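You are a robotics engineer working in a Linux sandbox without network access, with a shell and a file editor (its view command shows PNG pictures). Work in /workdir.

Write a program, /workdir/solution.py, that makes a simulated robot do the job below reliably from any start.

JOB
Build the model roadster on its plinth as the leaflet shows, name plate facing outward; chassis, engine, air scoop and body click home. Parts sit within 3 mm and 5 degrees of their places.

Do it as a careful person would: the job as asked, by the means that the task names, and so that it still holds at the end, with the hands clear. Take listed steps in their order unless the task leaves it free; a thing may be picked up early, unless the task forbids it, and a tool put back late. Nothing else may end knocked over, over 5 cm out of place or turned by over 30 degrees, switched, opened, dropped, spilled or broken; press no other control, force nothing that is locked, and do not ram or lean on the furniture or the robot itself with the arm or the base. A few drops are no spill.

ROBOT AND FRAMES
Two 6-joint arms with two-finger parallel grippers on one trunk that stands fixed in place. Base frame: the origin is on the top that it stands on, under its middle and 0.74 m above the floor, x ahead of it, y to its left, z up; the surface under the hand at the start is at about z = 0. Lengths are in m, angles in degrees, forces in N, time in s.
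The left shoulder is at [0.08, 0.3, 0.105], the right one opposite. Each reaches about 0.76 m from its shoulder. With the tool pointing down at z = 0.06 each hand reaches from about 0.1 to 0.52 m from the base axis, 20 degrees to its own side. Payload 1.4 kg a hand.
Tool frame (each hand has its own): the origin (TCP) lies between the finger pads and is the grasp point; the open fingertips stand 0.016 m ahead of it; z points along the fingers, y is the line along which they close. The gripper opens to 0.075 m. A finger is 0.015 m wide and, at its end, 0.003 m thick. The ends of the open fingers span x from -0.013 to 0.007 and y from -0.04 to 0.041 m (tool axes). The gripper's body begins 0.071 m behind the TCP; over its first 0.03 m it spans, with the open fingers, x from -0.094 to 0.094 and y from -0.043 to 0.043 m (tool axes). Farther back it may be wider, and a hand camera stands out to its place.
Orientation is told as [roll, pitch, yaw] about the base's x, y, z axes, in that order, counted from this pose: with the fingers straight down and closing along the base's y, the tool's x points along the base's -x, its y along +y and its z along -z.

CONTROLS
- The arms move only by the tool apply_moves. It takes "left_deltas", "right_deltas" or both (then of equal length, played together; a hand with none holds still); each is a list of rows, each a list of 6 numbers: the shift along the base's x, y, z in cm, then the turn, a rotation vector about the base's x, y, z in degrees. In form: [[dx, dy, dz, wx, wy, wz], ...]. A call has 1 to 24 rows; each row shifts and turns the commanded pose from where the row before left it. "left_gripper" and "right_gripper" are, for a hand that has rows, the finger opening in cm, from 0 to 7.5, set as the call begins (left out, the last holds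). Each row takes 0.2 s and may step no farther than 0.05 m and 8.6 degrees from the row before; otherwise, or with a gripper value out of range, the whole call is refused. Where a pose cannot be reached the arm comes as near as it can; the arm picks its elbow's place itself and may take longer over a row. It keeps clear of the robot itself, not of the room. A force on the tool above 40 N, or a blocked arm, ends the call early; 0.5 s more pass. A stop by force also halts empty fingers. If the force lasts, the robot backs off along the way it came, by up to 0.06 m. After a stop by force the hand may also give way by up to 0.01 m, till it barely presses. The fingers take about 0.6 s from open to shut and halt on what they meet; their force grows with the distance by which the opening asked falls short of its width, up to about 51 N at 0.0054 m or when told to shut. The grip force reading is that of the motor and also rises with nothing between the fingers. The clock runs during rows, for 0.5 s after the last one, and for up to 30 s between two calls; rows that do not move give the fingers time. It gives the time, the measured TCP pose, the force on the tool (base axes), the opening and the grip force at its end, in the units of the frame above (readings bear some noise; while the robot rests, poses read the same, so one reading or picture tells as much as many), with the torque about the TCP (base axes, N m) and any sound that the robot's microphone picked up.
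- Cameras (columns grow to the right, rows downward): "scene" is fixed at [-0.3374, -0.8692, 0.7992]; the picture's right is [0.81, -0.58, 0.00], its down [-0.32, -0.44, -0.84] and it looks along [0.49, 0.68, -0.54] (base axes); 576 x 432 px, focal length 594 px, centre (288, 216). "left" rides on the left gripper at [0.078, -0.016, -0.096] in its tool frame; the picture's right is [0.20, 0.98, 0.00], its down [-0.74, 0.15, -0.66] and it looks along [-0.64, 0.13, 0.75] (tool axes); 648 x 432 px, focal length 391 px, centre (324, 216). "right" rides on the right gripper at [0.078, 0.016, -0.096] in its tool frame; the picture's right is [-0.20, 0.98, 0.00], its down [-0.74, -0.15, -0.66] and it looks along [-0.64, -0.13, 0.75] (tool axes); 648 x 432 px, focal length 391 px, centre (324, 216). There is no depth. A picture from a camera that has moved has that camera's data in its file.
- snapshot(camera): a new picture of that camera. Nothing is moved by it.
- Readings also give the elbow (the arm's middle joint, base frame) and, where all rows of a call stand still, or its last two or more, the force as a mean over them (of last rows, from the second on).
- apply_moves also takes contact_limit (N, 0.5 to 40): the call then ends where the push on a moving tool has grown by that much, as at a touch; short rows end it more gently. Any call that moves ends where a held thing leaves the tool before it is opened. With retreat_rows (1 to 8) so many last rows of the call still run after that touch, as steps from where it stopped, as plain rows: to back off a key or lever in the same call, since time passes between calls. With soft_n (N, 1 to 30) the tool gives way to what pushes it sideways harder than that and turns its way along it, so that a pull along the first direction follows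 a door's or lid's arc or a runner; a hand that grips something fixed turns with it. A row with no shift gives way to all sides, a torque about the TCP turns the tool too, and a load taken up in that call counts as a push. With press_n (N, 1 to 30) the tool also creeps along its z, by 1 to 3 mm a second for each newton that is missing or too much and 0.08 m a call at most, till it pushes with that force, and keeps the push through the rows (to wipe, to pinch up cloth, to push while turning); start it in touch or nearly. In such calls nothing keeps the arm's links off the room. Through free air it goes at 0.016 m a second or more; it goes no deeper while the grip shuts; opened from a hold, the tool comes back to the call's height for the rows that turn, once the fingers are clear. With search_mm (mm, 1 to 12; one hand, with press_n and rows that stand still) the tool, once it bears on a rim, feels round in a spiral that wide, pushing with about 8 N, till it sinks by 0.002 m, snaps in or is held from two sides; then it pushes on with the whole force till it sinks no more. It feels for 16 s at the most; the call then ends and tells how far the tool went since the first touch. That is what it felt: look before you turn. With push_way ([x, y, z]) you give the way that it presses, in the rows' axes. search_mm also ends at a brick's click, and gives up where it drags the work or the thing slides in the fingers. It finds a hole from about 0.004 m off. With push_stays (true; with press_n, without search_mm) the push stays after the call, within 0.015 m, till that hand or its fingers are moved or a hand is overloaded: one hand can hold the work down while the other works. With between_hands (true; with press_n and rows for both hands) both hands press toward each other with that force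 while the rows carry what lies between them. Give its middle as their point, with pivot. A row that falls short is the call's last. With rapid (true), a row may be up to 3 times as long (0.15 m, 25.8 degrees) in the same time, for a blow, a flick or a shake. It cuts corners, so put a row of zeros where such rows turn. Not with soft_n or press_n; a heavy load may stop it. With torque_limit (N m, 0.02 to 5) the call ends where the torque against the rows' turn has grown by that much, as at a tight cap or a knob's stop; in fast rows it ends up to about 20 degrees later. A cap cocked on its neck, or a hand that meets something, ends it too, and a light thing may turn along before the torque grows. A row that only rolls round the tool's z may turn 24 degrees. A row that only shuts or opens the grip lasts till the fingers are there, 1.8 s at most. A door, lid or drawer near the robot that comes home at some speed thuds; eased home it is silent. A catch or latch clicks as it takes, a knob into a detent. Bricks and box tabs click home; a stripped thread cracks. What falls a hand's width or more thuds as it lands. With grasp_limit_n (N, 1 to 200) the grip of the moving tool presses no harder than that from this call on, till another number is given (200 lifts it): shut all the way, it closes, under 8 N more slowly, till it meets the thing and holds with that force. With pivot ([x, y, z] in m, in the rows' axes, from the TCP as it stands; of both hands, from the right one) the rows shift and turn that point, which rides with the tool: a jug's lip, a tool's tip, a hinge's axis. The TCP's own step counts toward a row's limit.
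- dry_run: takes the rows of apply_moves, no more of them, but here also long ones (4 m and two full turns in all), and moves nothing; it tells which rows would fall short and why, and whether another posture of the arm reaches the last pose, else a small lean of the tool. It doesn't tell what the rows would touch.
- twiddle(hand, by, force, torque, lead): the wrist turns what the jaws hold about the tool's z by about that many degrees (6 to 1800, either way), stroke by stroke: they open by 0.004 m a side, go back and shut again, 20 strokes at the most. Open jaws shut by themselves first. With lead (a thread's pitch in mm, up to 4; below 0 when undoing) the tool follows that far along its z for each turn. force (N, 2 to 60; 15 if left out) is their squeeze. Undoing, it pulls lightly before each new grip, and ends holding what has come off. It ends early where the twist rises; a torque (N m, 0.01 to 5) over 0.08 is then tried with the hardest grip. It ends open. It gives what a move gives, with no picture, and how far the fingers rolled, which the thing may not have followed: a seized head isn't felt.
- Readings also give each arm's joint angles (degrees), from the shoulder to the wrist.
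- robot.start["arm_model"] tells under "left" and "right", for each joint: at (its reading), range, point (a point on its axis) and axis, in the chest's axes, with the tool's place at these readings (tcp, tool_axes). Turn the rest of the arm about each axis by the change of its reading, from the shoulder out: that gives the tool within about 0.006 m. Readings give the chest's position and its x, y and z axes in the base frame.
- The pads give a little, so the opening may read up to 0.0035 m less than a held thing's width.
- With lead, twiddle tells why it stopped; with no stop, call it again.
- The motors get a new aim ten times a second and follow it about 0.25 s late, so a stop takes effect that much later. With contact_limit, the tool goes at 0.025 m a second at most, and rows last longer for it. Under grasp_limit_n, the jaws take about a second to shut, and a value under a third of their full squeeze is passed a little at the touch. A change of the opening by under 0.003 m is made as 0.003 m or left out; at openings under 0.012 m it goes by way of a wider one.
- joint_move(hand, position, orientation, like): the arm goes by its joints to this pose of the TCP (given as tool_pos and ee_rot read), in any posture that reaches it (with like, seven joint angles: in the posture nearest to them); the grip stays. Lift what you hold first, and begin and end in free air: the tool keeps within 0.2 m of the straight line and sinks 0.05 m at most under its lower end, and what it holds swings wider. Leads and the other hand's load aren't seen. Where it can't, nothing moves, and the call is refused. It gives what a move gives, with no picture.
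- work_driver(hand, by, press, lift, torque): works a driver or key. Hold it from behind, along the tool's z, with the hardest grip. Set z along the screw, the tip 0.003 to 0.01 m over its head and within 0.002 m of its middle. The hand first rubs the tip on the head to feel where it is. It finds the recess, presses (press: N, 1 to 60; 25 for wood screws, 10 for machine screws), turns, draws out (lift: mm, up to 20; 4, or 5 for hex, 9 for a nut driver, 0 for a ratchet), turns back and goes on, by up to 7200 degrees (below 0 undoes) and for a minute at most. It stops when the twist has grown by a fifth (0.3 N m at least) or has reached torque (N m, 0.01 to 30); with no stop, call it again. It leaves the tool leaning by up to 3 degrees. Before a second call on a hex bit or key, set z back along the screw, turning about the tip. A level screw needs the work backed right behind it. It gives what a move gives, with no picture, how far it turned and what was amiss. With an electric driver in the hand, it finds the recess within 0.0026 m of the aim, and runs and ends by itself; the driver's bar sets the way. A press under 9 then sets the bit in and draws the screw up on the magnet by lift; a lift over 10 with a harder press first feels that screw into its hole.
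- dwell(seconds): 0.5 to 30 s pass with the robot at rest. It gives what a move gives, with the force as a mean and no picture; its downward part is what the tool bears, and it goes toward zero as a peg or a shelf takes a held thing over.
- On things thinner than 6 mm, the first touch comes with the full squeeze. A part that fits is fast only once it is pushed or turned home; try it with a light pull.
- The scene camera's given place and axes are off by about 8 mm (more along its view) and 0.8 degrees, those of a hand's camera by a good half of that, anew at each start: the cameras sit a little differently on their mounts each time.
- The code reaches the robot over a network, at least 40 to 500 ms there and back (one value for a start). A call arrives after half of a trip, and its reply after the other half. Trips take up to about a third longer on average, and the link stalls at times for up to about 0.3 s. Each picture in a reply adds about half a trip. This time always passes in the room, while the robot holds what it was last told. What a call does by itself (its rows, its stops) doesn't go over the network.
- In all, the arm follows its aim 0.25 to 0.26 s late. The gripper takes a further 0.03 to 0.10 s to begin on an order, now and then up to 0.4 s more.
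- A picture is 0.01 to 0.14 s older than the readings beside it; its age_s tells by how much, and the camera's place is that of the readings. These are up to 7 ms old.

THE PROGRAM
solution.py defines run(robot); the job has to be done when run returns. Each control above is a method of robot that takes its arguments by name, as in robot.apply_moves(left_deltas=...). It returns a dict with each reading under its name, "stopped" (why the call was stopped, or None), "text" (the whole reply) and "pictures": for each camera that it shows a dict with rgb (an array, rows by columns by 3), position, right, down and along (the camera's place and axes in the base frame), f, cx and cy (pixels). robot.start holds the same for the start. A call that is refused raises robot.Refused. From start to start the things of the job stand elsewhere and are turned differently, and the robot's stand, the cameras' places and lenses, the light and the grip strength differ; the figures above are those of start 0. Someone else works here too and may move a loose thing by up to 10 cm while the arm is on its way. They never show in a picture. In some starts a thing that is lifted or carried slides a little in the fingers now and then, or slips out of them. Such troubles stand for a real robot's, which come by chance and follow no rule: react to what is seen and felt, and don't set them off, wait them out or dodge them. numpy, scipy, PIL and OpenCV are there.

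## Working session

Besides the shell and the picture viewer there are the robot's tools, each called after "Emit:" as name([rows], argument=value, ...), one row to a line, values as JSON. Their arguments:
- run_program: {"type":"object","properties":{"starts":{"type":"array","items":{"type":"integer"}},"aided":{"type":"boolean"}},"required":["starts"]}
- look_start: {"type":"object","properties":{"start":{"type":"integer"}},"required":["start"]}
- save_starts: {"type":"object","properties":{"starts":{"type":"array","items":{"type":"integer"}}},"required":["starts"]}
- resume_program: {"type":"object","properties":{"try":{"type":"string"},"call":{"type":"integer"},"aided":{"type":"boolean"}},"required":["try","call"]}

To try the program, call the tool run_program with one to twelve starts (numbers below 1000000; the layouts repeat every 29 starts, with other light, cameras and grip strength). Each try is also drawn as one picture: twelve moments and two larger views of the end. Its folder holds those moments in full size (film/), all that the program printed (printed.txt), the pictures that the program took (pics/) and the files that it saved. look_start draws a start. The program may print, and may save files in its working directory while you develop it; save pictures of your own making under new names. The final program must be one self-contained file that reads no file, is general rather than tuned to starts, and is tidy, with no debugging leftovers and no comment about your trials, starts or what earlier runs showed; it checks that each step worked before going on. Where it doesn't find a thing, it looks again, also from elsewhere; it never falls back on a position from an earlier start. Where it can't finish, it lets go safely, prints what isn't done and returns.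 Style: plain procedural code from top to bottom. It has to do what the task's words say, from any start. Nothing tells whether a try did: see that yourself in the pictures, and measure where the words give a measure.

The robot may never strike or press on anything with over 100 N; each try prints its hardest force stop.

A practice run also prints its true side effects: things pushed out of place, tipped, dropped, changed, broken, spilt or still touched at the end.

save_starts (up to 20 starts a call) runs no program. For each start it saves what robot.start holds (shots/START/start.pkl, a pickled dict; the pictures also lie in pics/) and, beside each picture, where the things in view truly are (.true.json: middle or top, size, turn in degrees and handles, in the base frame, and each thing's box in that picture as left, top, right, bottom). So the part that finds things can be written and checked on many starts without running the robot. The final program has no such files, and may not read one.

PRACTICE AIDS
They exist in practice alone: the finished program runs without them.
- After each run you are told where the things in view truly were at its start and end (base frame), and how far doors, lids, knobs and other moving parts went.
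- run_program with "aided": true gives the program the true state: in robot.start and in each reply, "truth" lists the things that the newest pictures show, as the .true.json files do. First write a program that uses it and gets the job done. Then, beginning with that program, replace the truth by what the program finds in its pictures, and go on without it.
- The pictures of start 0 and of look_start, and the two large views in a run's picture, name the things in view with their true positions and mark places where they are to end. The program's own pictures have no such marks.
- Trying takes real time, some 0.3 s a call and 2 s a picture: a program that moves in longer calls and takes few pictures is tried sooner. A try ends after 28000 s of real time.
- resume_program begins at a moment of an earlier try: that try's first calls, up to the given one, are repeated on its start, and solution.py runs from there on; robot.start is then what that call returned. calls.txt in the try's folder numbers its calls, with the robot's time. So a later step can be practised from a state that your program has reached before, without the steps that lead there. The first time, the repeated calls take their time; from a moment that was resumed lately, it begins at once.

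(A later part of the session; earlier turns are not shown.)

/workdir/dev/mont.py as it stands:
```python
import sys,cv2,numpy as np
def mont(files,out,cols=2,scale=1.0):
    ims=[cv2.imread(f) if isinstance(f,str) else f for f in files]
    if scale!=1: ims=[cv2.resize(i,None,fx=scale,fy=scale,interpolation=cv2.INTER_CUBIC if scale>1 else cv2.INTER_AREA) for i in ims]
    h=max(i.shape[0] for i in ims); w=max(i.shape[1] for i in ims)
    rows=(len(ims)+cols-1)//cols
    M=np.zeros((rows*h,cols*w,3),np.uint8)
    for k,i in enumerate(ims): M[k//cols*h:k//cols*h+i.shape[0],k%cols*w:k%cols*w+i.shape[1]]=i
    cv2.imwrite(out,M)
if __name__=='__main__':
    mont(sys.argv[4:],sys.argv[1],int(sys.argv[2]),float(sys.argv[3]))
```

```bash
cd /workdir; cat src/60_find.py src/70_plan.py
```

```text
# ---------------------------------------------------------------- finding things

CHANCE = np.random.default_rng(1)
FIELD = np.mgrid[0.06:0.62:0.004, -0.54:0.54:0.004].transpose(1, 2, 0)


def new_thing(kind, T):
    return {"kind": kind, "model": KIT[kind], "pose": T, "built": False}


def bodies(things, but=()):
    return [(thing["model"], thing["pose"]) for thing in things if not any(thing is other for other in but)]


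def relief(things, all_of_them=False):
    """Height map, a mm to the cell, of what a loose part may lie on, or of all things."""
    heights = np.zeros((700, 1200), np.float32)
    solids = [carry(thing["pose"], corners) for thing in things if all_of_them or thing["built"] or thing["kind"] in FLOORS
              for corners in thing["model"]["solids"][: 1 if "board" in thing["kind"] and not all_of_them else None]]
    for corners in sorted(solids, key=lambda c: c[:, 2].max()):
        cv2.fillConvexPoly(heights, cv2.convexHull(np.rint(corners[:, 1::-1] / MM + (600, 0)).astype(np.int32)), corners[:, 2].max())
    return heights


def height_at(heights, points):
    cells = (points[..., :2] / MM + (0.5, 600.5)).astype(int)
    return heights[cells[..., 0].clip(0, 699), cells[..., 1].clip(0, 1199)]


def lowered(model, poses, heights):
    """The poses let down until they touch, and how far their weight is above the highest ground beneath."""
    feet = carry_each(poses, model["feet"])
    ground = height_at(heights, feet)
    poses = shifted(poses, (ground - feet[..., 2]).max(-1)[..., None] * UP)
    return poses, carry_each(poses, model["weight"])[..., 2] - ground.max(-1)


def likely_places(model, views, heights, count):
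    """Places on the table where the views agree on the model's main paint."""
    paint = np.bincount(model["paint"][model["paint"] != ANY]).argmax()
    size = np.ptp(model["corners"], axis=0)
    points = np.float32(np.dstack([FIELD, height_at(heights, FIELD) + min(size[2] / 2, 0.012)]))
    gains, telling = zip(*[evidence(view, points, paint) for view in views])
    heat = (np.sum(np.maximum(gains, -0.2), 0) / (np.sum(telling, 0) + 1)).clip(0).astype(np.float32)
    blur = np.median(size) / 0.012
    heat = cv2.GaussianBlur(heat, (0, 0), blur) - 0.7 * cv2.GaussianBlur(heat, (0, 0), 2 * model["radius"] / 0.006)
    peaks = np.argwhere((heat == cv2.dilate(heat, np.ones((9, 9)))) & (heat > max(0.3 * heat.max(), 0.005)))
    return [np.float64(points[i, j]) for i, j in sorted(peaks, key=lambda at: -heat[at[0], at[1]])[:count]]


def best_views(views, model, point, count):
    """The views that show most of what lies at this point, and largest."""
    cloud = point + np.vstack([np.zeros(3), np.eye(3), -np.eye(3)]) * model["radius"] * (0.7, 0.7, 0.2)
    worth = [view["telling"].take(pixel_of(view, cloud)).mean() ** 2 / np.linalg.norm(view["pose"][:3, 3] - point) for view in views]
    return [views[k] for k in np.argsort(worth)[::-1][:count] if worth[k] > 0.3]


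def climb(model, poses, views, heights, steps, keep, tilt=1.0, count=120):
    """Shift and turn resting poses at random towards better colour scores. Returns those kept, best first."""
    sitting = lowered(model, poses, np.zeros((700, 1200), np.float32))[1]
    for step in steps:
        moves = CHANCE.normal(size=(len(poses), 9, 6)) * step * np.r_[1, 1, 0, np.array([0.6 * tilt, 0.6 * tilt, 0.8]) / model["radius"]]
        moves[:, 0], moves[:, :6, 3:5] = 0, 0
        R = Rotation.from_rotvec(moves[..., 3:].reshape(-1, 3)).as_matrix().reshape(-1, 9, 3, 3) @ poses[:, None, :3, :3]
        tried, raised = lowered(model, pose(R, carry_each(poses, model["middle"])[:, None] + moves[..., :3] - R @ model["middle"]), heights)
        total, shown = colour_scores(model, tried.reshape(-1, 4, 4), views, count)
        scores = (total - 0.15 * shown * ((raised - sitting[:, None]) / MM).clip(0).ravel()).reshape(-1, 9)
        order = np.argsort(-scores.max(1))[: max(keep, int(0.7 * len(poses)))]
        poses, sitting = tried[order, scores.argmax(1)[order]], sitting[order]
    return poses


def like(model, T, near):
    """The pose that looks the same as T and is turned least from near."""
    options = T @ model["alike"]
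    T = options[np.einsum("kij,ij->k", options[:, :3, :3], near[:3, :3]).argmax()]
    if model["round"] is not None:
        about = turn_of(T[:3, :3].T @ near[:3, :3])[model["round"]]
        T = T @ pose(spin(model["round"], about))
    return T


def gap_between(model, A, B):
    """Distance between the middles and angle between two poses of a model, its likenesses aside."""
    return apart(like(model, A, B) @ pose(p=model["middle"]), B @ pose(p=model["middle"]))


def merit(model, T, views, others):
    """How well the model at this pose shows in the views, by colours and edges, and in how many whole views."""
    total = shown = 0.0
    things = [(model, T)] + others
    telltale = np.bincount(model["paint"])[model["paint"]]
    telltale = np.sqrt(telltale.max() / telltale)
    for view in views:
        points, normals = carry(T, model["spot"][:500]), model["normal"][:500] @ T[:3, :3].T
        facing = (unit(view["pose"][:3, 3] - points) * normals).sum(1).clip(0) * 4 / len(points)
        index = np.flatnonzero(facing)
        index = index[unhidden(view, points[index], things)]
        gain, telling = evidence(view, points[index], model["paint"][index])
        total += gain @ (facing[index] * telltale[index])
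        shown += telling @ facing[index]
        index = outline(view, model, T, things, 5000)
        if len(index) > 5:
            found = match_edges(view, carry(T, model["edge"][index]), model["way"][index] @ T[:3, :3].T, 1.2)[1]
            total += (found - 0.35) @ model["length"][index] / (3 * np.ptp(model["corners"], axis=0).sum()) * 2
    return total / (shown + 0.5), shown


def nearby(things, point, reach):
    return [(model, T) for model, T in things if np.linalg.norm(carry(T, model["middle"]) - point) < model["radius"] + reach]


def spreads_for(model):
    return (3, 1.5, 1) if model["radius"] < 0.04 else (6, 3, 1.5, 1)


def guesses(kind, point, views, things, heights, count, known=()):
    """Poses of a part that may lie at this point, as (merit, whole views, pose), best first."""
    model = KIT[kind]
    turns = (spin(2, np.arange(16) * 22.5 * DEG)[:, None] @ model["rests"]).reshape(-1, 3, 3)
    turns = np.vstack([turns, np.tile(spin(2, np.arange(16) * 22.5 * DEG), (2, 1, 1))])
    anchors = (model["spot"][CHANCE.integers(len(model["spot"]), size=len(turns))] + model["middle"]) / 2
    poses = pose(turns, point - (turns @ anchors[..., None])[..., 0])
    poses = climb(model, poses, views, heights, np.geomspace(0.3 * model["radius"], 0.6 * MM, 9), 24)
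    racks = [thing["pose"] @ RACKS[kind] for thing in things if thing["kind"] == "coach board" and kind in RACKS]
    others = nearby(bodies([thing for thing in things if "board" not in thing["kind"]]), point, model["radius"] + 0.03)
    found, begun = [], []

    def consider(T, racked=False):
        if all(d > 4 * MM or a > 20 * DEG for d, a in (gap_between(model, T, B) for B in begun)):
            begun.append(T)
            weights = belief((3, 3, 0.7), 1 if racked else (2.5, 2.5, 8))
            T = fit([(model, np.eye(4))], T, views, others, weights, None, spreads_for(model), 200)[0]
            worth, shown = merit(model, T, views, others)
            found.append((worth + 0.03 * (T[2, 2] > 0.9) + 0.1 * racked, shown, T))
            found.sort(key=lambda guess: -guess[0])

    for T in racks:
        if np.linalg.norm(T[:3, 3] - point) < 0.04:
            consider(T, True)
    for T in [*known, *poses]:
        if len(found) < count:
            consider(T)
    for T in mistakable(model, found[0][2]) if len(known) else ():
        consider(T)
    return found


def mistakable(model, T):
    """Poses in which the model fills about the same space as at T."""
    turns = Rotation.create_group("O").as_matrix()
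    turns = turns[np.abs(np.abs(turns) @ model["half"] - model["half"]).max(1) < 0.2 * model["half"].min() + 0.5 * MM]
    return T @ pose(turns, model["middle"] - turns @ model["middle"])


def spot_part(kind, pictures, things):
    """The best guess at where a part lies, from pictures of the whole table."""
    model, heights = KIT[kind], relief(things)
    views = [backdrop(picture, things) for picture in pictures]
    points = likely_places(model, views, heights, 3)
    points += [(thing["pose"] @ RACKS[kind])[:3, 3] for thing in things if thing["kind"] == "coach board" and kind in RACKS]
    found = [(0.0, 0.0, None)]
    for point in points:
        chosen = best_views(views, model, point, 4)
        found += guesses(kind, point, chosen, things, heights, 3) if chosen else []
    return max(found, key=lambda guess: guess[0])


def slab_of(kind):
    """The flat block that a board or the plinth chiefly is."""
    model = build([(KIT[kind]["solids"][0] / MM, list(PAINTS)[KIT[kind]["paints"][0]], "sharp")], 3)
    top = model["normal"][:, 2] > 0.5
    model.update({key: model[key][top] for key in ("spot", "normal", "paint")}, feet=model["corners"], weight=model["middle"])
    return model


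def find_floors(arms, pictures):
    """Find the boards and the plinth, and from them the arms' errors."""
    flat = np.zeros((700, 1200), np.float32)
    views = [backdrop(picture, []) for picture in pictures]
    floors, sightings = [], []
    for kind, side, turns in zip(FLOORS, (1, -1, 0), ([-90], [-90], range(0, 180, 15))):
        slab = slab_of(kind)
        points = [p for p in likely_places(slab, views, flat, 4) if p[1] * side >= 0]
        poses = np.array([pose(spin(2, a * DEG), p) for p in points for a in turns])
        T = climb(slab, poses, views, flat, np.geomspace(0.03, 0.003, 10), 3, 0, 300)[0]
        floors.append(dict(new_thing(kind, T), model=slab))
    for spreads in ((6, 3, 1.5), (6, 3, 1.5, 1), (2, 1, 1), (1.5, 1)):
        rough, sightings = not sightings, []
        for picture, view in zip(pictures, views):
            for floor in floors:
                model, T = floor["model"], floor["pose"]
                if in_view(picture, carry(T, model["spot"][:200])).mean() < 0.12:
                    continue
                if rough:
                    T = climb(model, np.array([T] * 3), [view], flat, np.geomspace(0.012, 0.001, 14), 2, 0, 800)[0]
                T, found, firmness = fit([(model, np.eye(4))], T, [picture], (), belief(8, 2), None, spreads, 400)
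                if found > 0.45:
                    sightings.append(sighting(picture, floor, T, firmness))
        calibrate(arms, sightings, 6)
        for picture in pictures:
            picture["pose"] = tool_at(picture["arm"], picture["angles"]) @ picture["arm"]["mount"]
        if spreads == (2, 1, 1):
            for floor, count in zip(floors, (2, 4, 2)):
                face_floor(floor, pictures, count)
    return floors, sightings


def face_floor(floor, pictures, count):
    """Tell from its fittings which of its likely ways round a board or the plinth lies."""
    model, middle = KIT[floor["kind"]], floor["model"]["middle"]

    def fittings_found(T):
        found = []
        for picture in pictures:
            index = outline(picture, model, T, [(model, T)])
            index = index[model["piece"][index] > 0]
            if len(index):
                found += list(match_edges(picture, carry(T, model["edge"][index]), model["way"][index] @ T[:3, :3].T, 1.5)[1])
        return np.mean(found or 0)

    turns = spin(2, np.arange(count) * 2 * np.pi / count)
    floor.update(model=model, pose=max(floor["pose"] @ pose(turns, middle - turns @ middle), key=fittings_found))


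def find_leaflet(pictures, floors):
    """Stand the leaflet where it covers the most pixels of paper and the fewest of table."""
    eyes, rays, gains = [], [], []
    for view in (backdrop(picture, floors) for picture in pictures):
        pixels = np.argwhere(view["telling"][::14, ::14])[:, ::-1] * 14
        rays.append(sight(view, pixels))
        eyes.append(np.broadcast_to(view["pose"][:3, 3], rays[-1].shape))
        gains.append(evidence(view, eyes[-1] + rays[-1], list(PAINTS).index("paper"))[0])
    eyes, rays, gains = map(np.concatenate, (eyes, rays, gains))
    options = []
    for yaw in np.radians([-12, -6, 0, 6, 12]):
        axes = spin(2, yaw) @ spin(1, LEAN)
        eye, ray = eyes @ axes, rays @ axes
        for x in np.arange(0.3, 0.62, 0.006):
            foot = np.array([x, 0, 0]) @ spin(1, LEAN)
            hits = eye - foot + ray * (foot[0] - eye[:, [0]]) / np.maximum(ray[:, [0]], 1e-3)
            sums, ends = np.histogram(hits[:, 1], 200, (-0.5, 0.5), weights=gains * (hits[:, 2] > 0))
            covered = np.convolve(sums, np.ones(84), "valid")
            options.append((covered.max(), x, ends[covered.argmax() + 42], yaw))
    _, x, y, yaw = max(options)
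    T = pose(spin(2, yaw)) @ pose(p=(x, y, 0))
    return new_thing("leaflet", fit([(KIT["leaflet"], np.eye(4))], T, pictures, (), belief((6, 6, 0.2), (0.1, 0.1, 3)), None, (6, 3, 1.5), 300)[0])


# ---------------------------------------------------------------- room and routes

PARK = (45, -15, 20, -25, 0, 0)
STAND_OFF = 0.04


def gaps(things, points, most):
    """How far points are at least from the table and these things, up to a most."""
    flat = points.reshape(-1, 3)
    gap = np.minimum(flat[:, 2], most)
    for model, T in nearby(things, flat.mean(0), np.linalg.norm(np.ptp(flat, axis=0)) + most):
        local = (flat - T[:3, 3]) @ T[:3, :3]
        near = np.flatnonzero((np.abs(local - model["middle"]) - model["half"]).max(1) < gap)
        for some in np.array_split(near, 1 + len(near) // 5000) if len(near) else ():
            gap[some] = np.minimum(gap[some], depth_in(model, np.float32(local[some]))[:, ~model["hole"]].min(1))
    return gap.reshape(points.shape[:-1])


def off_line(points, a, b):
    """Distance of points from the stretch between a and b."""
    way, reach = np.subtract(b, a), points - a
    t = ((reach * way).sum(-1) / (way * way).sum(-1)).clip(0, 1)
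    return np.linalg.norm(reach - t[..., None] * way, axis=-1)


def whole_arm(arm, angles, opening):
    """Balls that fill the arm and its fingers; the first 14 and the fingers' are the hand."""
    middles, radii = arm_balls(arm, angles)
    fingers = carry_each(tool_at(arm, angles), finger_points(opening)[::7])
    return np.concatenate([middles, fingers], -2), np.r_[radii, np.full(fingers.shape[-2], 0.004)]


def room(world, arm, angles, opening, things, laden=False):
    """For each row of joint angles the least gap between the arm, and what it carries, and all else."""
    frames = true_links(arm, angles)
    points = finger_points(opening)
    if laden and arm["load"]:
        points = np.vstack([points, carry(arm["held"], arm["load"]["model"]["feet"])])
    points = carry_each(frames[:, 6], points)
    middles, radii = whole_arm(arm, angles, opening)
    hand, hand_radii = np.concatenate([middles[:, :14], points[:, ::7]], 1), np.r_[radii[:14], np.zeros(len(points[0, ::7]))]
    foot = shoulder(arm["side"])
    spare = [gaps(things, points, 0.02), gaps(things, middles[:, :21], 0.07) - radii[:21] - 0.002,
             off_line(hand, foot * (1, 1, 0), foot) - hand_radii - 0.068,
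             off_line(hand, frames[:, None, 1, :3, 3], frames[:, None, 2, :3, 3]) - hand_radii - 0.055,
             off_line(middles, (0, 0, 0), (0, 0, 0.8)) - radii - 0.04, off_line(hand, (0, 0, 0), (0, 0, 0.03)) - hand_radii - 0.07]
    other = next(other for other in world["arms"] if other is not arm)
    theirs, their_radii = whole_arm(other, other["angles"], other["opening"])
    spare.append((cdist(middles.reshape(-1, 3), theirs) - their_radii).min(1).reshape(len(angles), -1) - radii - 0.025)
    return np.min([gap.min(1) for gap in spare], 0)


def route(world, arm, goal, opening):
    """Joint angles by way of which the arm gets freely to a goal, or None."""
    things, begin = bodies(world["things"], [arm["load"]]), arm["angles"]
    ends = room(world, arm, np.array([begin, goal]), opening, things, True)

    def raised(angles, by):
        return (angles + np.radians([0, -by, 0.2 * by, 0.4 * by, 0, 0])).clip(LOWEST + 2 * DEG, HIGHEST - 2 * DEG)

    def lifted(angles, by):
        return angles_for(arm, shifted(tool_at(arm, angles), by * UP))

    def tucked(angles, lean):
        return np.r_[angles[0], np.radians([lean, 5 - lean, -25, 0]), angles[5]]

    def free(a, b):
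        count = int(np.abs((b - a) * (0.5, 0.5, 0.4, 0.25, 0.2, 0.1)).sum() / 0.008) + 2
        stops = np.linspace(a, b, count)
        places = tool_at(arm, stops)[:, :3, 3]
        needed = np.min([gap - 0.002 + 0.15 * np.linalg.norm(places - tool_at(arm, end)[:3, 3], axis=1)
                         for gap, end in zip(ends, (begin, goal))], 0).clip(None, 0.016)
        return all((room(world, arm, stops[k::4], opening, things, True) > needed[k::4]).all() for k in range(min(4, count)))

    stops = [begin, goal] + [f(end, by) for end in (begin, goal) for f, amounts in
                             ((lifted, (0.04, 0.09)), (raised, (10, 25)), (tucked, (-15, -40))) for by in amounts]
    stops = np.array([stop for k, stop in enumerate(stops) if k < 2 or leeway(stop) > 1])
    lengths = cdist(*[stops * (1, 1, 1, 0.6, 0.5, 0.3)] * 2) + 0.15
    tested = set()
    while True:
        before = dijkstra(lengths, indices=0, return_predecessors=True)[1]
        if before[1] < 0:
            return None
        chain = [1]
        while chain[0]:
            chain.insert(0, before[chain[0]])
        for leg in zip(chain, chain[1:]):
            if leg not in tested and not free(*stops[list(leg)]):
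                lengths[leg] = np.inf
                break
            tested.add(leg)
        else:
            return stops[chain[1:]]


def travel(world, arm, goal, opening=None):
    """Go to joint angles by a free route. Tells whether the arm got there."""
    if leeway(goal) < 0:
        return False
    way = route(world, arm, goal, arm["opening"] if opening is None else opening)
    if way is not None and drive(arm, [stop + arm["bias"] for stop in way for _ in range(2)], opening):
        arm["bias"] = arm["bias"] + 0.1 * (arm["aim"] - arm["angles"] - arm["bias"]).clip(-DEG, DEG)
        return True
    arm["barred"].append(goal)
    return False


def park(world, arm):
    goal = mirrored(arm, PARK)
    return np.abs(arm["angles"] - goal).max() < 3 * DEG or travel(world, arm, goal)


def backed(tool, by):
    return tool @ pose(p=(0, 0, -by))


def posture_costs(arm, angles):
    """What speaks against these joint angles: limits nearby, and postures that the arm was barred from."""
    spare = leeway(angles)
    costs = np.where(spare > 3, ((14 - spare).clip(0) / 6) ** 2, np.inf)
    for barred in arm["barred"]:
        costs = costs + 4 * (np.abs(np.nan_to_num(angles) - barred).max(-1) < 12 * DEG)
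    return costs


# ---------------------------------------------------------------- choosing grasps

def grasps_of(kind):
    """All tool poses, in the part's frame, that grip it cleanly, with their widths, bites and costs."""
    model, grasps = KIT[kind], []
    if "grasps" not in model:
        for point, axis, width, bite, cost in GRIPS[kind]:
            for flip in (1, -1)[: 2 if model["round"] != 2 else 1]:
                y = flip * np.eye(3)[axis]
                for z in spin(axis, np.arange(48) * 7.5 * DEG)[:, :, (axis + 1) % 3]:
                    tool = pose(np.c_[np.cross(y, z), y, z], np.multiply(point, MM)) @ pose(p=(0, 0, (bite - 16) * MM))
                    fingers = np.vstack([carry(backed(tool, by), finger_points((width + 2) * MM)) for by in (0, 0.008, 0.016)])
                    if depth_in(model, fingers)[:, ~model["hole"]].min() > 0.3 * MM:
                        grasps += [(S @ tool, width * MM, bite * MM, cost) for S in model["alike"][: 1 if model["round"] is None else 24]]
        model["grasps"] = tuple(map(np.array, zip(*grasps)))
    return model["grasps"]


def reach_costs(arm, tools):
    """What speaks against tool poses, as far as that is told without regard to other things."""
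    costs = np.full(tools.shape[:-2], np.inf, np.float32)
    hull = np.array([(-0.094, 0, -0.052), (-0.096, 0, -0.085), (0.1, 0, -0.1), (0.006, 0, 0.016), (-0.004, 0, 0.016)])
    lowest = (tools[..., 2, :3] @ hull.T).min(-1) + tools[..., 2, 3]
    index = np.nonzero((tools[..., 2, 2] < -0.42) & (lowest > 0.5 * MM))
    tools = tools[index]
    tilt, glance = np.arccos(-tools[:, 2, 2].clip(-1, 1)), np.arccos((tools[:, 2, :3] @ (0.6, 0, -0.8)).clip(-1, 1))
    costs[index] = (tilt / (32 * DEG)) ** 2 + (glance / (70 * DEG)) ** 4 + posture_costs(arm, angles_for(arm, tools))
    return costs


def stance(world, arm, thing, T, grasp, width, built):
    """Cost of taking or leaving a part at pose T by this grasp, and how wide the fingers open for it."""
    tool = T @ grasp
    things = bodies(world["things"], [thing])
    coming = angles_for(arm, np.array([backed(tool, by) for by in np.linspace(0, STAND_OFF, 5)]))
    rising = angles_for(arm, shifted(tool, np.linspace(0, 0.045 if built else 0.03, 4)[:, None] * UP))
    cost = posture_costs(arm, np.vstack([coming, rising])).max() / 2
    if not np.isfinite(cost):
        return np.inf, 0
    lifting = room(world, arm, rising, width, things).min()
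    options = []
    for slack, worry in ((0.003, 0), (0.005, 0)) if built else ((0.01, 0), (0.007, 0.3), (0.0045, 1.2)):
        opening = min(max(width + 2 * slack, 0.014), 0.075)
        gap = min(lifting, room(world, arm, coming, opening, things).min())
        options.append((worry + (max(0.004 - gap, 0) / 0.002) ** 2 if gap > 0.6 * MM else np.inf, -opening))
    return cost + min(options)[0], -min(options)[1]


def lay_bys(world, thing):
    """Poses in which the part could be put down for another grasp."""
    model, others = thing["model"], [other for other in world["things"] if other is not thing]
    heights, clutter = relief(others), relief(others, True)
    clutter[:, :240], clutter[:, 960:] = [np.where(part > 0, part, 1) for part in (clutter[:, :240], clutter[:, 960:])]
    rough = cv2.morphologyEx(clutter, cv2.MORPH_GRADIENT, np.ones((17, 17), np.uint8)) + (clutter > 0.008)
    rests = model["rests"][1:] if thing["kind"] in ("windscreen", "name plate") else model["rests"]
    rests = np.array([R for k, R in enumerate(rests) if k == 0 or R[2] @ thing["pose"][2, :3] > 0.9 or np.abs(R[2]).max() > 0.99])
    count = 8000
    turns = spin(2, CHANCE.uniform(0, 2 * np.pi, count)) @ rests[CHANCE.integers(-len(rests), len(rests), count).clip(0)]
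    places = CHANCE.uniform((0.15, -0.38, 0), (0.46, 0.38, 0), (count, 3))
    poses = pose(turns, places - turns @ model["middle"])
    level = np.concatenate([height_at(rough, carry_each(some, model["feet"])).max(1) < MM for some in np.split(poses, 8)])
    poses = lowered(model, poses[level][:700], heights)[0]
    racks = [other["pose"] @ RACKS[thing["kind"]] @ pose(spin(2, a)) for other in others for a in (0, np.pi)
             if other["kind"] == "coach board" and thing["kind"] in ("windscreen", "name plate")]
    return np.concatenate([poses, np.reshape(racks, (-1, 4, 4))])


def plan(world, thing, goal):
    """The next carry of a part: straight to its goal, or to a lay-by from which it can get there. None if there is no way."""
    arms, model = world["arms"], thing["model"]
    grasps, widths, bites, dislikes = grasps_of(thing["kind"])
    states = np.concatenate([[thing["pose"]], goal @ model["alike"]])
    goals = len(states)

    def costs_at(poses):
        return np.array([[reach_costs(arm, T @ grasps) for arm in arms] for T in poses]) + np.float32(dislikes / 2)

    costs, openings, regrasp = costs_at(states), {}, 5.0
    while True:
        onward, target = costs[1:goals].min(0), costs[1:goals].argmin(0) + 1
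        legs = [(onward, target, None)]
        for _ in range(3 if len(states) > goals else 0):
            through = (costs[goals:] + onward).reshape(len(states) - goals, -1)
            ways = costs[goals:] + (through.min(1) + regrasp)[:, None, None]
            better = ways.min(0) < onward
            onward, target = np.where(better, ways.min(0), onward), np.where(better, ways.argmin(0) + goals, target)
            legs.append((onward, target, through.argmin(1)))
        total = costs[0] + onward
        if len(states) == goals and total.min() > costs[0].min() + costs[1:].min() + regrasp + 1.5:
            states = np.concatenate([states, lay_bys(world, thing)])
            if len(states) > goals:
                costs = np.concatenate([costs, costs_at(states[goals:])])
                continue
        if not np.isfinite(total.min()):
            return None
        stances, state, (a, g) = [], 0, np.unravel_index(total.argmin(), total.shape)
        for _, target, taken in legs[::-1]:
            stances += [(state, a, g), (target[a, g], a, g)]
            state = target[a, g]
            if state < goals:
                break
            a, g = np.unravel_index(taken[state - goals], total.shape)
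        fresh = [key for key in stances if key not in openings]
        if not fresh:
            (_, a, g), (state, _, _) = stances[:2]
            return {"arm": arms[a], "grasp": grasps[g], "width": widths[g], "bite": bites[g], "final": state < goals,
                    "target": states[state], "wide": openings[stances[0]], "loose": openings[stances[1]], "cost": total.min()}
        for state, a, g in fresh:
            near = np.flatnonzero(np.isfinite(costs[state, a]))
            for h in near[np.argsort(np.abs(grasps[near] - grasps[g]).sum((1, 2)))[:6]]:
                if (state, a, h) not in openings:
                    extra, openings[state, a, h] = stance(world, arms[a], thing, states[state], grasps[h], widths[h], 0 < state < goals)
                    costs[state, a, h] += extra
```

```bash
cd /workdir; cat src/80_look.py src/90_work.py; cat dev/lib.py; ls dev runs
```

```text
# ---------------------------------------------------------------- looking

SURVEY = ((40, 5, 15, -20, -50, 95), (10, -5, 35, -30, -55, 75), (-10, -10, 20, -15, 0, 80), (-35, 25, -20, -10, -10, 75),
          (-60, 0, 10, -25, 0, 100), (-60, -15, 15, -10, 5, 40), (-20, -15, 40, -20, 40, -85), (25, 5, 5, -15, -5, -110))
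POSTURES = np.array([spin(2, yaw * DEG) @ spin(1, a * DEG) @ spin(0, b * DEG) @ DOWNWARD
                     for yaw in range(0, 360, 15) for a in (-45, -30, -15, 0, 15, 30) for b in (-40, -20, 0, 20, 40)])


def first_survey(robot):
    """Look over the whole table with both hands, and learn the arms' errors and where everything lies."""
    arms = [new_arm(robot, hand) for hand in SIDES]
    pictures = []
    for arm in arms:
        drive(arm, [mirrored(arm, (0, 0, 10, -15, 0, 0)), mirrored(arm, PARK)], 0.075)
    for arm in arms:
        own = []
        for degrees in SURVEY:
            drive(arm, [mirrored(arm, degrees)] * 2)
            own.append(snap(arm))
        drive(arm, [mirrored(arm, PARK)] * 2)
        find_mount(arm, own)
        find_grey(arm, own)
        pictures += own
    floors, sightings = find_floors(arms, pictures)
    world = {"arms": arms, "things": floors + [find_leaflet(pictures, floors)], "plinth": floors[2]}
    for kind in ("chassis", "body", "rear axle", "front axle", "engine", "radiator", "name plate", "spare wheel",
                 "seat", "seat", "windscreen", "air scoop"):
        worth, _, T = spot_part(kind, pictures, world["things"])
        if worth > 0.15:
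            world["things"].append(new_thing(kind, T))
    return world


def middle_of(thing):
    return carry(thing["pose"], thing["model"]["middle"])


def look_at(world, thing, earlier=(), arms=None):
    """A picture of a thing from near by, from another side than the earlier ones; None if there is no such place."""
    point, distance = middle_of(thing), 0.165 + 0.9 * thing["model"]["radius"]
    others = bodies(world["things"], [thing])
    probes = carry(thing["pose"], thing["model"]["spot"][:12]) + 0.004 * UP
    options = []
    for arm in arms or world["arms"]:
        ray = arm["mount"][:3, :3] @ unit([0, -0.22, 1])
        to_eye = -POSTURES @ ray
        for reach in (distance, distance + 0.07):
            angles = angles_for(arm, pose(POSTURES, point - POSTURES @ (arm["mount"][:3, 3] + ray * reach)))
            costs = posture_costs(arm, angles) / 3 + ((np.arcsin(to_eye[:, 2]) - 48 * DEG) / (20 * DEG)) ** 2 + 20 * (reach - distance)
            costs += 0.3 * np.abs(np.nan_to_num(angles) - arm["angles"]).max(1)
            for picture in earlier:
                costs += 4 * np.exp((to_eye @ unit(picture["pose"][:3, 3] - point) - 1) / 0.3)
            options += [(costs[k], arm, angles[k], point + to_eye[k] * reach) for k in np.flatnonzero(np.isfinite(costs))]
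    tries = 0
    for _, arm, angles, eye in sorted(options, key=lambda option: option[0])[:400]:
        hidden = np.any([hidden_by(model, T, probes, eye) for model, T in nearby(others, point, 0.1)] + [np.zeros(12)], 0)
        idle = [dict(other, angles=mirrored(other, PARK)) if other is not arm and not other["load"] else other for other in world["arms"]]
        if hidden.mean() > 0.5 or tool_at(arm, angles)[2, 3] < 0.065 or room({"arms": idle}, arm, angles[None], 0.075, bodies(world["things"]))[0] < 0.015:
            continue
        if all(other is arm or other["load"] or park(world, other) for other in world["arms"]) and travel(world, arm, angles, 0.075):
            return snap(arm)
        tries += 1
        if tries == 4:
            break
    return None


def inspect(world, thing):
    """Look at a loose part from several sides until it is clear how it lies. Tells whether it is there."""
    model, others = thing["model"], [other for other in world["things"] if other is not thing]
    heights, pictures, views = relief(others), [], []
    for count in (3, 5):
        while len(pictures) < count:
            picture = look_at(world, thing, pictures)
            if picture is None:
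                break
            pictures.append(picture)
            views.append(backdrop(picture, others))
        if not views:
            return False
        found = guesses(thing["kind"], middle_of(thing), views, others, heights, 4, [thing["pose"]])
        worth, shown, T = found[0]
        rivals = [guess[0] for guess in found if gap_between(model, guess[2], T)[1] > 30 * DEG]
        note("inspect", thing, views, found)
        if worth < 0.2:
            return False
        thing["pose"] = T
        if worth > max(rivals, default=0) + 0.08:
            break
    return True


def car_of(world):
    return [world["plinth"]] + [thing for thing in world["things"] if thing["built"]]


def refit(world, things, picture, weights, spreads=(3, 1.5, 1)):
    """Lay things that belong together on a picture, and tell what share of their edges was found."""
    T = things[0]["pose"]
    group = [(thing["model"], inv(T) @ thing["pose"]) for thing in things]
    others = [thing for thing in world["things"] if "board" not in thing["kind"]]
    others = nearby(bodies(others, things), T[:3, 3], things[0]["model"]["radius"] + 0.05)
    fitted, found, _ = fit(group, T, [picture], others, weights, None, spreads, 400)
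    note("refit", things, picture, fitted, found, others)
    if found > 0.45:
        for thing, (_, L) in zip(things, group):
            thing["pose"] = fitted @ L
    return found


# ---------------------------------------------------------------- taking, carrying and fitting parts

def turned_weights(R, weights):
    """Weights given in the axes of R, in the outer axes."""
    return block_diag(R, R) @ weights @ block_diag(R, R).T


def carried(arm):
    """Bring the pose of the part in the hand up to date, and give it."""
    arm["load"]["pose"] = tool_now(arm) @ arm["held"]
    return arm["load"]["pose"]


def holding(arm, leg):
    return abs(arm["opening"] - leg["width"] + 0.0015) < 0.0035 and arm["opening"] > 0.001


def see_load(world, arm, leg, picture):
    """Find in a picture how the part sits in the fingers."""
    thing, pinch = arm["load"], tool_at(arm, picture["angles"]) @ pose(p=(0, 0, 0.016 - leg["bite"]))
    local = inv(pinch) @ tool_at(arm, picture["angles"]) @ arm["held"]
    weights = turned_weights(pinch[:3, :3], belief((1.5, 0.4, 0.7), (0.7, 3, 0.7)))
    fitted, found, _ = fit([(thing["model"], local)], pinch, [picture], (), weights, None, (4, 2, 1.2, 1), 500)
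    note("load", thing, picture, fitted @ local, found, between(pinch, fitted) @ block_diag(pinch[:3, :3], pinch[:3, :3]))
    if found > 0.45:
        arm["held"] = inv(tool_at(arm, picture["angles"])) @ fitted @ local
    carried(arm)
    return found


def take(world, thing, leg):
    """Grip a part and lift it. Tells whether it is in the hand."""
    arm, grasp = leg["arm"], leg["grasp"]
    if not all(other is arm or park(world, other) for other in world["arms"]):
        return False
    if not travel(world, arm, angles_for(arm, backed(thing["pose"] @ grasp, STAND_OFF)), leg["wide"]):
        return False
    before = thing["pose"]
    if refit(world, [thing], snap(arm), belief((2, 2, 0.4), (0.7, 0.7, 3))) < 0.5:
        return False
    tool = like(thing["model"], thing["pose"], before) @ grasp
    if not (glide(arm, backed(tool, 0.014), 0.008) and settle(arm, backed(tool, 0.014), MM) and glide(arm, tool) and settle(arm, tool, 0.8 * MM, 2)):
        glide(arm, backed(tool_now(arm), STAND_OFF))
        return False
    taken = inv(tool_now(arm)) @ tool
    set_fingers(arm, 0)
    set_fingers(arm, 0)
    note("gripped", arm, leg, taken)
    if not holding(arm, leg):
        let_go(arm, leg["wide"])
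        return False
    slip = between(np.eye(4), taken) * (1, 0, 1, 0, 1, 0)
    arm.update(load=thing, held=nudged(np.eye(4), slip) @ inv(grasp))
    glide(arm, shifted(tool_now(arm), 0.015 * UP), 0.003)
    glide(arm, shifted(tool_now(arm), 0.02 * UP), 0.008)
    if not holding(arm, leg):
        let_go(arm, leg["wide"])
        return False
    see_load(world, arm, leg, snap(arm))
    return True


def let_go(arm, opening):
    """Open the fingers where they are and draw them away."""
    arm["load"] = None
    drive(arm, [arm["angles"] + arm["bias"]])
    set_fingers(arm, opening)
    away = tool_now(arm)
    glide(arm, backed(away, 0.015))
    glide(arm, backed(away, STAND_OFF), 0.01)


def tool_for(arm, T):
    """The tool pose that brings the part in the hand to pose T."""
    return like(arm["load"]["model"], T, carried(arm)) @ inv(arm["held"])


def bring(world, arm, leg, T):
    """Carry the part in the hand to pose T. Tells whether it got there."""
    return travel(world, arm, angles_for(arm, T @ inv(arm["held"]))) and holding(arm, leg)


def lay_down(world, thing, leg):
    arm = leg["arm"]
    if bring(world, arm, leg, shifted(leg["target"], 0.025 * UP)):
        see_load(world, arm, leg, snap(arm))
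        settle(arm, tool_for(arm, shifted(leg["target"], 0.01 * UP)))
        glide(arm, tool_for(arm, shifted(leg["target"], -0.0015 * UP)), 0.003)
    carried(arm)
    let_go(arm, leg["wide"])


def place_for(world, step):
    """Where a step's part belongs, going by where the thing lies that it goes on."""
    _, on, place, _, _ = step
    base = next(thing for thing in car_of(world) if thing["kind"] == on)
    return base["pose"] @ pose(p=np.subtract(place, base.get("place", (0, 0, 0))) * MM)


def mount(world, thing, leg, step):
    """Fit the part in the hand to the car."""
    arm, (kind, on, place, depth, clicks) = leg["arm"], step
    heights = ([0.046, 0.03] if kind == "body" else [depth * MM + 0.02]) + [depth * MM + 0.004]
    if not bring(world, arm, leg, shifted(leg["target"], heights[0] * UP)):
        return False
    for height in heights:
        settle(arm, tool_for(arm, shifted(place_for(world, step), height * UP)), 0.7 * MM, 3)
        picture = snap(arm)
        see_load(world, arm, leg, picture)
        refit(world, car_of(world), picture, belief((3, 3, 1), (0.5, 0.5, 1.5)))
        note("hover", between(place_for(world, step), like(thing["model"], carried(arm), place_for(world, step))))
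    goal = place_for(world, step)
    settle(arm, tool_for(arm, shifted(goal, (depth * MM + 0.002) * UP)), 0.4 * MM)
    note("hover", between(goal, like(thing["model"], carried(arm), goal)))
    seat = tool_for(arm, goal)
    glide(arm, seat, 0.002)
    note("down", arm, between(goal, like(thing["model"], carried(arm), goal)))
    for force in (3, 6, 10, 15, 20, 25, 30) if clicks else (3, 6):
        push(arm, pose(seat[:3, :3], tool_now(arm)[:3, 3]), -force * UP, carried(arm)[:3, 3])
        note("down", arm, between(goal, like(thing["model"], carried(arm), goal)), force)
    push(arm, tool_now(arm), -1 * UP, carried(arm)[:3, 3])
    note("down", arm, between(goal, like(thing["model"], carried(arm), goal)), 1)
    let_go(arm, leg["loose"])
    thing.update(pose=goal, built=True, place=place)
    note("check", world, thing, arm)
    return True


def assemble(world, step):
    for _ in range(6):
        loose = [thing for thing in world["things"] if thing["kind"] == step[0] and not thing["built"]]
        if not loose or not inspect(world, loose[0]):
            return False
        thing = loose[0]
        leg = plan(world, thing, place_for(world, step))
        note("plan", thing, leg)
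        if leg is None:
            return False
        if take(world, thing, leg):
            if not leg["final"]:
                lay_down(world, thing, leg)
            else:
                return mount(world, thing, leg, step)
    return False


def run(robot):
    world = first_survey(robot)
    for step in STEPS:
        if not assemble(world, step):
            print("Not done: the", step[0], "and the steps after it.")
            break
    for arm in world["arms"]:
        park(world, arm)
import sys,pickle,glob,os
sys.path.insert(0,'/workdir/dev')
for f in sorted(glob.glob('/workdir/src/*.py')): exec(compile(open(f).read(),f,'exec'))
from mont import mont
rx=lambda a:spin(0,a);ry=lambda a:spin(1,a);rz=lambda a:spin(2,a)
np.set_printoptions(precision=3,suppress=True,linewidth=200)
def rundir(run): return sorted(glob.glob(f'/workdir/runs/{run}*'))[0]
def load(run,k): return pickle.load(open(rundir(run)+f'/snap{k:03d}.pkl','rb'))
def nsnap(run): return len(glob.glob(rundir(run)+'/snap*.pkl'))
def mkpic(d,cam=None):
    cam=cam or d['cam'];p=d['pictures'][cam]
    R=Rotation.from_matrix(np.c_[p['right'],p['down'],p['along']]).as_matrix()
    rgb=p['rgb'];tone=cv2.GaussianBlur((np.sqrt(rgb/255.)*255*256).astype(np.uint16),(0,0),0.6)
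    free=np.zeros(rgb.shape[:2],bool);free[3:-3,3:-3]=True
    if cam!='scene':
        m=np.zeros(rgb.shape[:2],np.uint8)
        polys=[[(195,140),(245,160),(275,432),(0,432),(0,380)],[(410,105),(460,110),(648,290),(648,432),(460,432)],[(0,360),(648,360),(648,432),(0,432)]]
        for q in polys: cv2.fillPoly(m,[np.array(q)],1)
        if cam=='left': m=m[:,::-1]
        free&=m==0
    return dict(pose=pose(R,p['position']),f=p['f'],centre=np.array([p['cx']-.5,p['cy']-.5]),rgb=rgb,tone=tone,free=free,grain=1.0,cam=cam,d=d)
def truth(d,name):
    return [t for t in d['truth'] if t['name']==name]
def overlay(pic,things,scale=2,crop=True,pad=15,rot=True,others=(),text=None):
    im=(255*(pic['rgb'][:,:,::-1]/255.)**.7).astype(np.uint8)
    P=[project(pic,carry(T,m['edge'][outline(pic,m,T,list(things)+list(others),3000)]))[0] for m,T in things]
    A=np.vstack(P) if P else np.zeros((0,2))
    x0=y0=0
    if crop and len(A):
        x0,y0=np.maximum(A.min(0)-pad,0).astype(int);x1,y1=(A.max(0)+pad).astype(int);im=im[y0:y1,x0:x1]
    if scale>20: scale=scale/max(im.shape[:2])
    im=cv2.resize(im,None,fx=scale,fy=scale,interpolation=cv2.INTER_CUBIC)
    cols=[(0,255,0),(255,0,255),(0,255,255),(255,255,0),(0,0,255),(255,128,0)]
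    for k,p in enumerate(P):
        for u,v in ((p-[x0,y0]+.5)*scale-.5): cv2.circle(im,(int(round(u*16)),int(round(v*16))),10 if scale>2.5 else 4,cols[k%6],-1,cv2.LINE_8 if scale<=2.5 else cv2.LINE_AA,4)
    if rot and pic['cam']!='scene': im=cv2.rotate(im,cv2.ROTATE_180)
    if text is not None: cv2.putText(im,str(text),(3,15),0,.5,(0,0,0),3);cv2.putText(im,str(text),(3,15),0,.5,(0,255,255))
    return im
def rectify(pic,T,xr,yr,res=6,grid=10):
    # plane z=0 of T, ranges in mm
    xs=np.arange(xr[0],xr[1],1/res);ys=np.arange(yr[1],yr[0],-1/res)
    X,Y=np.meshgrid(xs,ys);P=carry(T,np.stack([X,Y,0*X],-1)*MM)
    im=sample(np.ascontiguousarray(pic['rgb'][:,:,::-1]),project(pic,P)[0]);im=(255*(im/255.)**.7).astype(np.uint8)
    for x in range(int(np.ceil(xr[0]/grid))*grid,int(xr[1]),grid):
        u=int((x-xr[0])*res);im[::4,u]=(0,255,255);cv2.putText(im,str(x),(u+1,10),0,.35,(0,255,0))
    for y in range(int(np.ceil(yr[0]/grid))*grid+grid*(yr[0]%grid==0),int(yr[1]),grid):
        v=int((yr[1]-y)*res);im[v,::4]=(0,255,255);cv2.putText(im,str(y),(1,v-1),0,.35,(0,255,0))
    return im

NAMES={'model plinth':'plinth','thin-tyred axle':'front axle','fat-tyred axle':'rear axle','model radiator':'radiator','bucket seat':'seat','spare wheel':'spare wheel','model windscreen':'windscreen','name plate':'name plate','model chassis':'chassis','model engine':'engine','air scoop':'air scoop','roadster body':'body','chassis parts board':'chassis board','coach parts board':'coach board','roadster leaflet':'leaflet'}
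def survey_data(d):
    D=pickle.load(open(d+'/data.pkl','rb'));tr={}
    for r in D:
        r['shot']['rgb']=cv2.imdecode(r['shot']['rgb'],1)
        for t in r['truth'] or []:
            if t['name'] in NAMES: tr[(t['name'],tuple(np.round(t['centre'],2)))]=dict(t,kind=NAMES[t['name']])
    arms={r['hand']:dict(hand=r['hand'],side=SIDES[r['hand']],errors=np.zeros(24),read_mount=r['read_mount'],mount=r['read_mount'],white=None) for r in D}
    return D,arms,list(tr.values())
def truth_pose(t,M):
    R=rz(t['yaw']*DEG);return pose(R,np.array(t['centre'])-R@M['middle'])
SC=np.r_[[MM]*3,[DEG]*3]
def calibrated(d):
    D,arms,tr=survey_data(d);cal,marks=pickle.load(open(d+'/truecal.pkl','rb'))
    for h,(e,m) in cal.items(): arms[h].update(errors=e,mount=m)
    pics=[dict(new_picture(arms[r['hand']],r['shot'],r['opening']),cam=r['hand'],r=r) for r in D]
    MID={'plinth':[0,-.0075,0],'chassis board':[0,0,0],'coach board':[0,0,0]};A=[];B=[]
    for t in tr:
        if t['kind'] in MID: A.append(t['centre'][:2]);B.append(carry(marks[t['kind']],MID[t['kind']])[:2])
    A=np.array(A);B=np.array(B);a=A-A.mean(0);b=B-B.mean(0);yaw=np.arctan2((a[:,0]*b[:,1]-a[:,1]*b[:,0]).sum(),(a*b).sum())
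    G=pose(rz(yaw));G[:2,3]=B.mean(0)-G[:2,:2]@A.mean(0)
    return arms,tr,pics,marks,G
RUNS=sorted(glob.glob('/workdir/runs/009*')+glob.glob('/workdir/runs/010*'))
def leaflet_pose(t):
    R=rz((t['yaw']+90)*DEG);return pose(R,np.array([*t['centre'][:2],0])-R@[.0965,0,0])
def sample(image, pixels):
    """Image values at pixels given as rows by columns by 2."""
    pixels = np.asarray(pixels, np.float32)
    return cv2.remap(image, pixels[..., 0], pixels[..., 1], cv2.INTER_LINEAR, borderMode=cv2.BORDER_REPLICATE)


dev:
base.py
bodyviews.pkl
c1.py
cal1.py
chassisviews.pkl
chassisviews2.pkl
colours.pkl
d1.py
e1.py
e2.py
e3.py
e4.py
e5.py
engineviews.pkl
f1.py
f2.py
fatviews.pkl
j1.py
k1.py
k2.py
k3.py
kin0.py
lib.py
m2.py
m_board.py
m_body.py
m_chassis.py
m_small.py
mont.py
p1.py
p2.py
p3.py
p4.py
plateviews.pkl
plinthviews.pkl
q.py
radiatorviews.pkl
scoopviews.pkl
screenviews.pkl
seatviews.pkl
shapefit.py
show.py
spareviews.pkl
survey_pick.py
tab.py
tail.py
thinviews.pkl
v1.py
x_dry.py
x_fric.py
x_survey.py

runs:
002_start1
004_start22
005_start22
006_start14
007_start18
007_start24
008_start24
009_start1
010_start0
010_start12
010_start17
010_start19
010_start2
010_start4
011_start0
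012_start0
013_start0
014_start0
015_start0
```

```bash
cd /workdir; pkill -f p4.py; tail -4 /tmp/plans.txt; grep -E "PLAN|down|!!|hover" runs/015_start0/log.txt | sed 's/  */ /g' | cut -c1-110 | awk 'NR>14' | head -80
```

```text
9 39s  rear:L0/14 fron:L0/0 chas:L7/7 engi:L7/7 radi:L7/7 air :L7/7 seat:R14/14 seat:R14/14 body:R14/14 spar:R15/15 wind:R14/14 name:R7/7
10 70s  rear:L0/0 fron:L0/0 chas:L0/0(7)L0/0 engi:L0/0 radi:L15/15 air :L7/7 seat*:R0/0(12)R37/52(7) seat:R14/14 body:R15/15 spar:R7/7 wind:R14/14 name:R0/0
11 47s  rear:L0/0 fron:L0/0 chas:L0/0 engi:L0/0 radi:L7/7 air :L0/0 seat:R0/0(6)L7/7 seat:R0/0(7)R22/22 body:L14/14 spar:R22/22 wind:R14/14 name:R22/22
12 160s  rear:L0/14 fron:L0/0 chas:L0/0 engi:L0/0 radi:L0/0 air *:L3/3(19)L49/37(12)L0/0 seat:R14/14 seat:R14/14 body:R14/14 spar:R15/15 wind:R14/14 name:R14/14
[115 29s] down 6 [ 0.9 1.1 -1.3 -0.1 -0.2 -0.1] [-3.6 3.8 4.2] 4.8
[116 29s] down 1 [-0. 0.3 -0.3 -0.1 -0.1 -0.2] [-1.3 0.4 0.3] 4.8
[131 32s] PLAN chassis left final width 50 tilt 0 0 cost 0.2
[148 33s] hover [ 0. 0.5 28.4 0.3 0.9 0. ]
[151 33s] hover [-0.1 0.2 14.3 -0.1 0.3 0.1]
[156 33s] hover [-0.3 1.4 9.9 0.3 0.1 -0.2]
[157 33s] down [-1.1 -0.1 1.5 0.1 0.2 -0.1] [ 0.3 -0.8 2.9] 49.6
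[158 33s] down 3 [-2.2 -0.1 1.3 0. 0.3 -0.3] [ 1.1 -0.6 3.8] 49.6
[159 33s] down 6 [-2.8 -0.6 0.6 -0.2 0.4 -0.4] [0.6 3. 5.4] 49.6
[160 33s] down 10 [-3.1 -0.8 0.4 -0.2 0.3 -0.4] [ 2.9 -1.1 11.5] 49.6
[161 33s] down 15 [-3.5 -0.9 -0.1 -0.2 0.4 -0.3] [ 2.1 -0.4 15.2] 49.6
[162 33s] !! ['heard: snap'] None
[162 33s] down 20 [-3.8 -1.1 -1.7 -0.1 0.5 -0.3] [ 2.9 -1.8 21.6] 49.6
[163 33s] down 25 [-4.4 -0.2 -2.4 0.1 0.6 -0.4] [ 2.8 1.8 24.6] 49.6
[164 33s] down 30 [-4.9 1.5 -5.3 0.5 0.9 -0.3] [ 3.5 -2.7 31.5] 49.6
[165 33s] down 1 [-2.2 -0.2 -0. -0.2 0.2 -0.3] [ 0.6 -0.5 2.4] 49.6
[184 40s] PLAN engine left final width 35 tilt 8 7 cost 1.0
[196 41s] hover [-0.1 0.2 26.5 -0.4 0.2 -0.5]
[200 41s] hover [ 0.2 -1.2 10.5 0. -0. 0.2]
[205 41s] hover [-1.1 -0.7 8.6 -0.2 0.1 -0.1]
[206 41s] down [ 0.5 -0.6 5.1 -0.2 -0.1 -0.1] [ 1.9 -2.4 5.1] 34.0
[207 41s] down 3 [-0.3 -1.1 5.5 -0.2 -0.1 -0.2] [-0.6 -1.5 3.3] 34.0
[208 41s] down 6 [-0.4 -1.1 5.1 -0.1 -0.2 -0.2] [ 1.2 -0.1 6.5] 34.0
[209 41s] !! ['heard: snap'] None
[209 41s] down 10 [ 0.3 -0.4 -1.6 0.5 -0.2 -0.1] [-0.2 -0.6 6.2] 34.0
[210 41s] down 15 [ 1. -0.1 -2. 0.3 -0.4 0. ] [ 1.1 -2.9 15.5] 34.0
[211 41s] down 20 [ 0.9 0.2 -2.4 0.3 -0.5 -0.1] [ 0.2 -0.7 20.8] 34.0
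[212 41s] down 25 [-0.9 1. -4.4 0.6 -0.4 -0.4] [-0.4 -0.8 25.6] 34.0
[213 41s] down 30 [-0. 2.4 -7.1 0.7 -0.4 -0.1] [ 1.5 -3.5 30.6] 34.0
[214 41s] down 1 [-0.5 -0.8 -0.8 -0.3 -0.6 -0.4] [ 0.8 -0.8 4.5] 34.0
[227 45s] PLAN radiator right final width 30 tilt 36 37 cost 5.9
[242 46s] hover [-0.8 -5.6 28.6 -2.9 1.6 0.1]
[246 46s] hover [-1.3 -1.1 12.3 0. -0.1 0.3]
[251 46s] hover [ 0.6 -0.3 9.6 -0.1 -0. 0.1]
[252 46s] down [ 0.9 1.6 0.7 0.2 -0.3 0.2] [-0.1 -1. 0.8] 29.0
[253 46s] down 3 [ 0.4 1.1 -1.9 -0.3 0. -0. ] [-1. -1.2 -0.9] 29.0
[254 46s] down 6 [ 1.5 0.3 -2.4 -0.4 -0.1 -0.1] [1.8 0.9 6. ] 29.0
[255 46s] down 1 [ 1.1 1.4 -1.5 -0.1 0. -0. ] [1.9 1.7 2.3] 29.0
[272 51s] PLAN air scoop left final width 22 tilt 5 7 cost 1.1
[287 52s] hover [ 1. 0.2 25.3 0.2 -0.1 0. ]
[291 53s] hover [-1.8 0.6 6.8 -0.2 -0.2 0.1]
[296 53s] hover [-0.9 0.7 6.2 0.2 0. -0.2]
[297 53s] down [ 0.6 -0.3 2.8 -0.2 -0.1 0.2] [ 0.7 -1.1 3.9] 21.2
[298 53s] down 3 [ 0.5 -0.3 -0.1 0.2 -0. 0.1] [-0.5 -0.1 5.4] 21.2
[299 53s] down 6 [ 0.6 -0.3 -0.5 0.1 -0.1 0. ] [ 0.7 -0.4 8.5] 21.2
[300 53s] down 10 [ 1.3 -0.1 -0.8 0.1 -0.1 0.1] [-0.8 -1. 11.9] 21.2
[301 53s] !! ['heard: snap'] None
[301 53s] down 15 [ 0.6 -0.1 -2.2 0.3 -0.1 0.1] [-0.4 2.8 12.9] 21.2
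[302 53s] down 20 [ 0.5 -0.1 -2.5 0.2 -0.2 0.1] [-0.1 -0.4 19.1] 21.2
[303 53s] down 25 [-0.3 0. -3.3 0.2 0.1 0.2] [-0.1 0.8 23.1] 21.2
[304 53s] down 30 [-1.2 1.6 -8.4 1. 0.4 0.2] [ 0.6 1.8 26.2] 21.2
[305 53s] down 1 [-0.4 -1. -1.3 -0.4 0.4 0.6] [ 2. -1.9 5.1] 21.2
[318 56s] PLAN seat right final width 20 tilt 14 14 cost 2.0
[336 57s] hover [-0.6 -0.7 25.4 -0.1 0.3 0.3]
[340 58s] hover [ 0.4 -0.3 11.1 0.2 -0.2 0. ]
[344 58s] hover [ 0. -0.2 8.2 -0.1 0.4 -0.1]
[345 58s] down [-0.9 0.6 5.8 0.4 -0.3 0.3] [3.3 4.4 4.3] 19.0
[346 58s] down 3 [-0.2 -0.4 5.3 0.2 -0.1 0.1] [-0.4 0. 2.3] 19.0
[347 58s] down 6 [-0.3 -0.6 4.6 -0. 0. 0.2] [1.1 0.5 4.6] 19.0
[348 58s] down 1 [-0.1 -0.7 4.9 0. -0.1 0.2] [ 0.3 -2.6 1.2] 19.0
```

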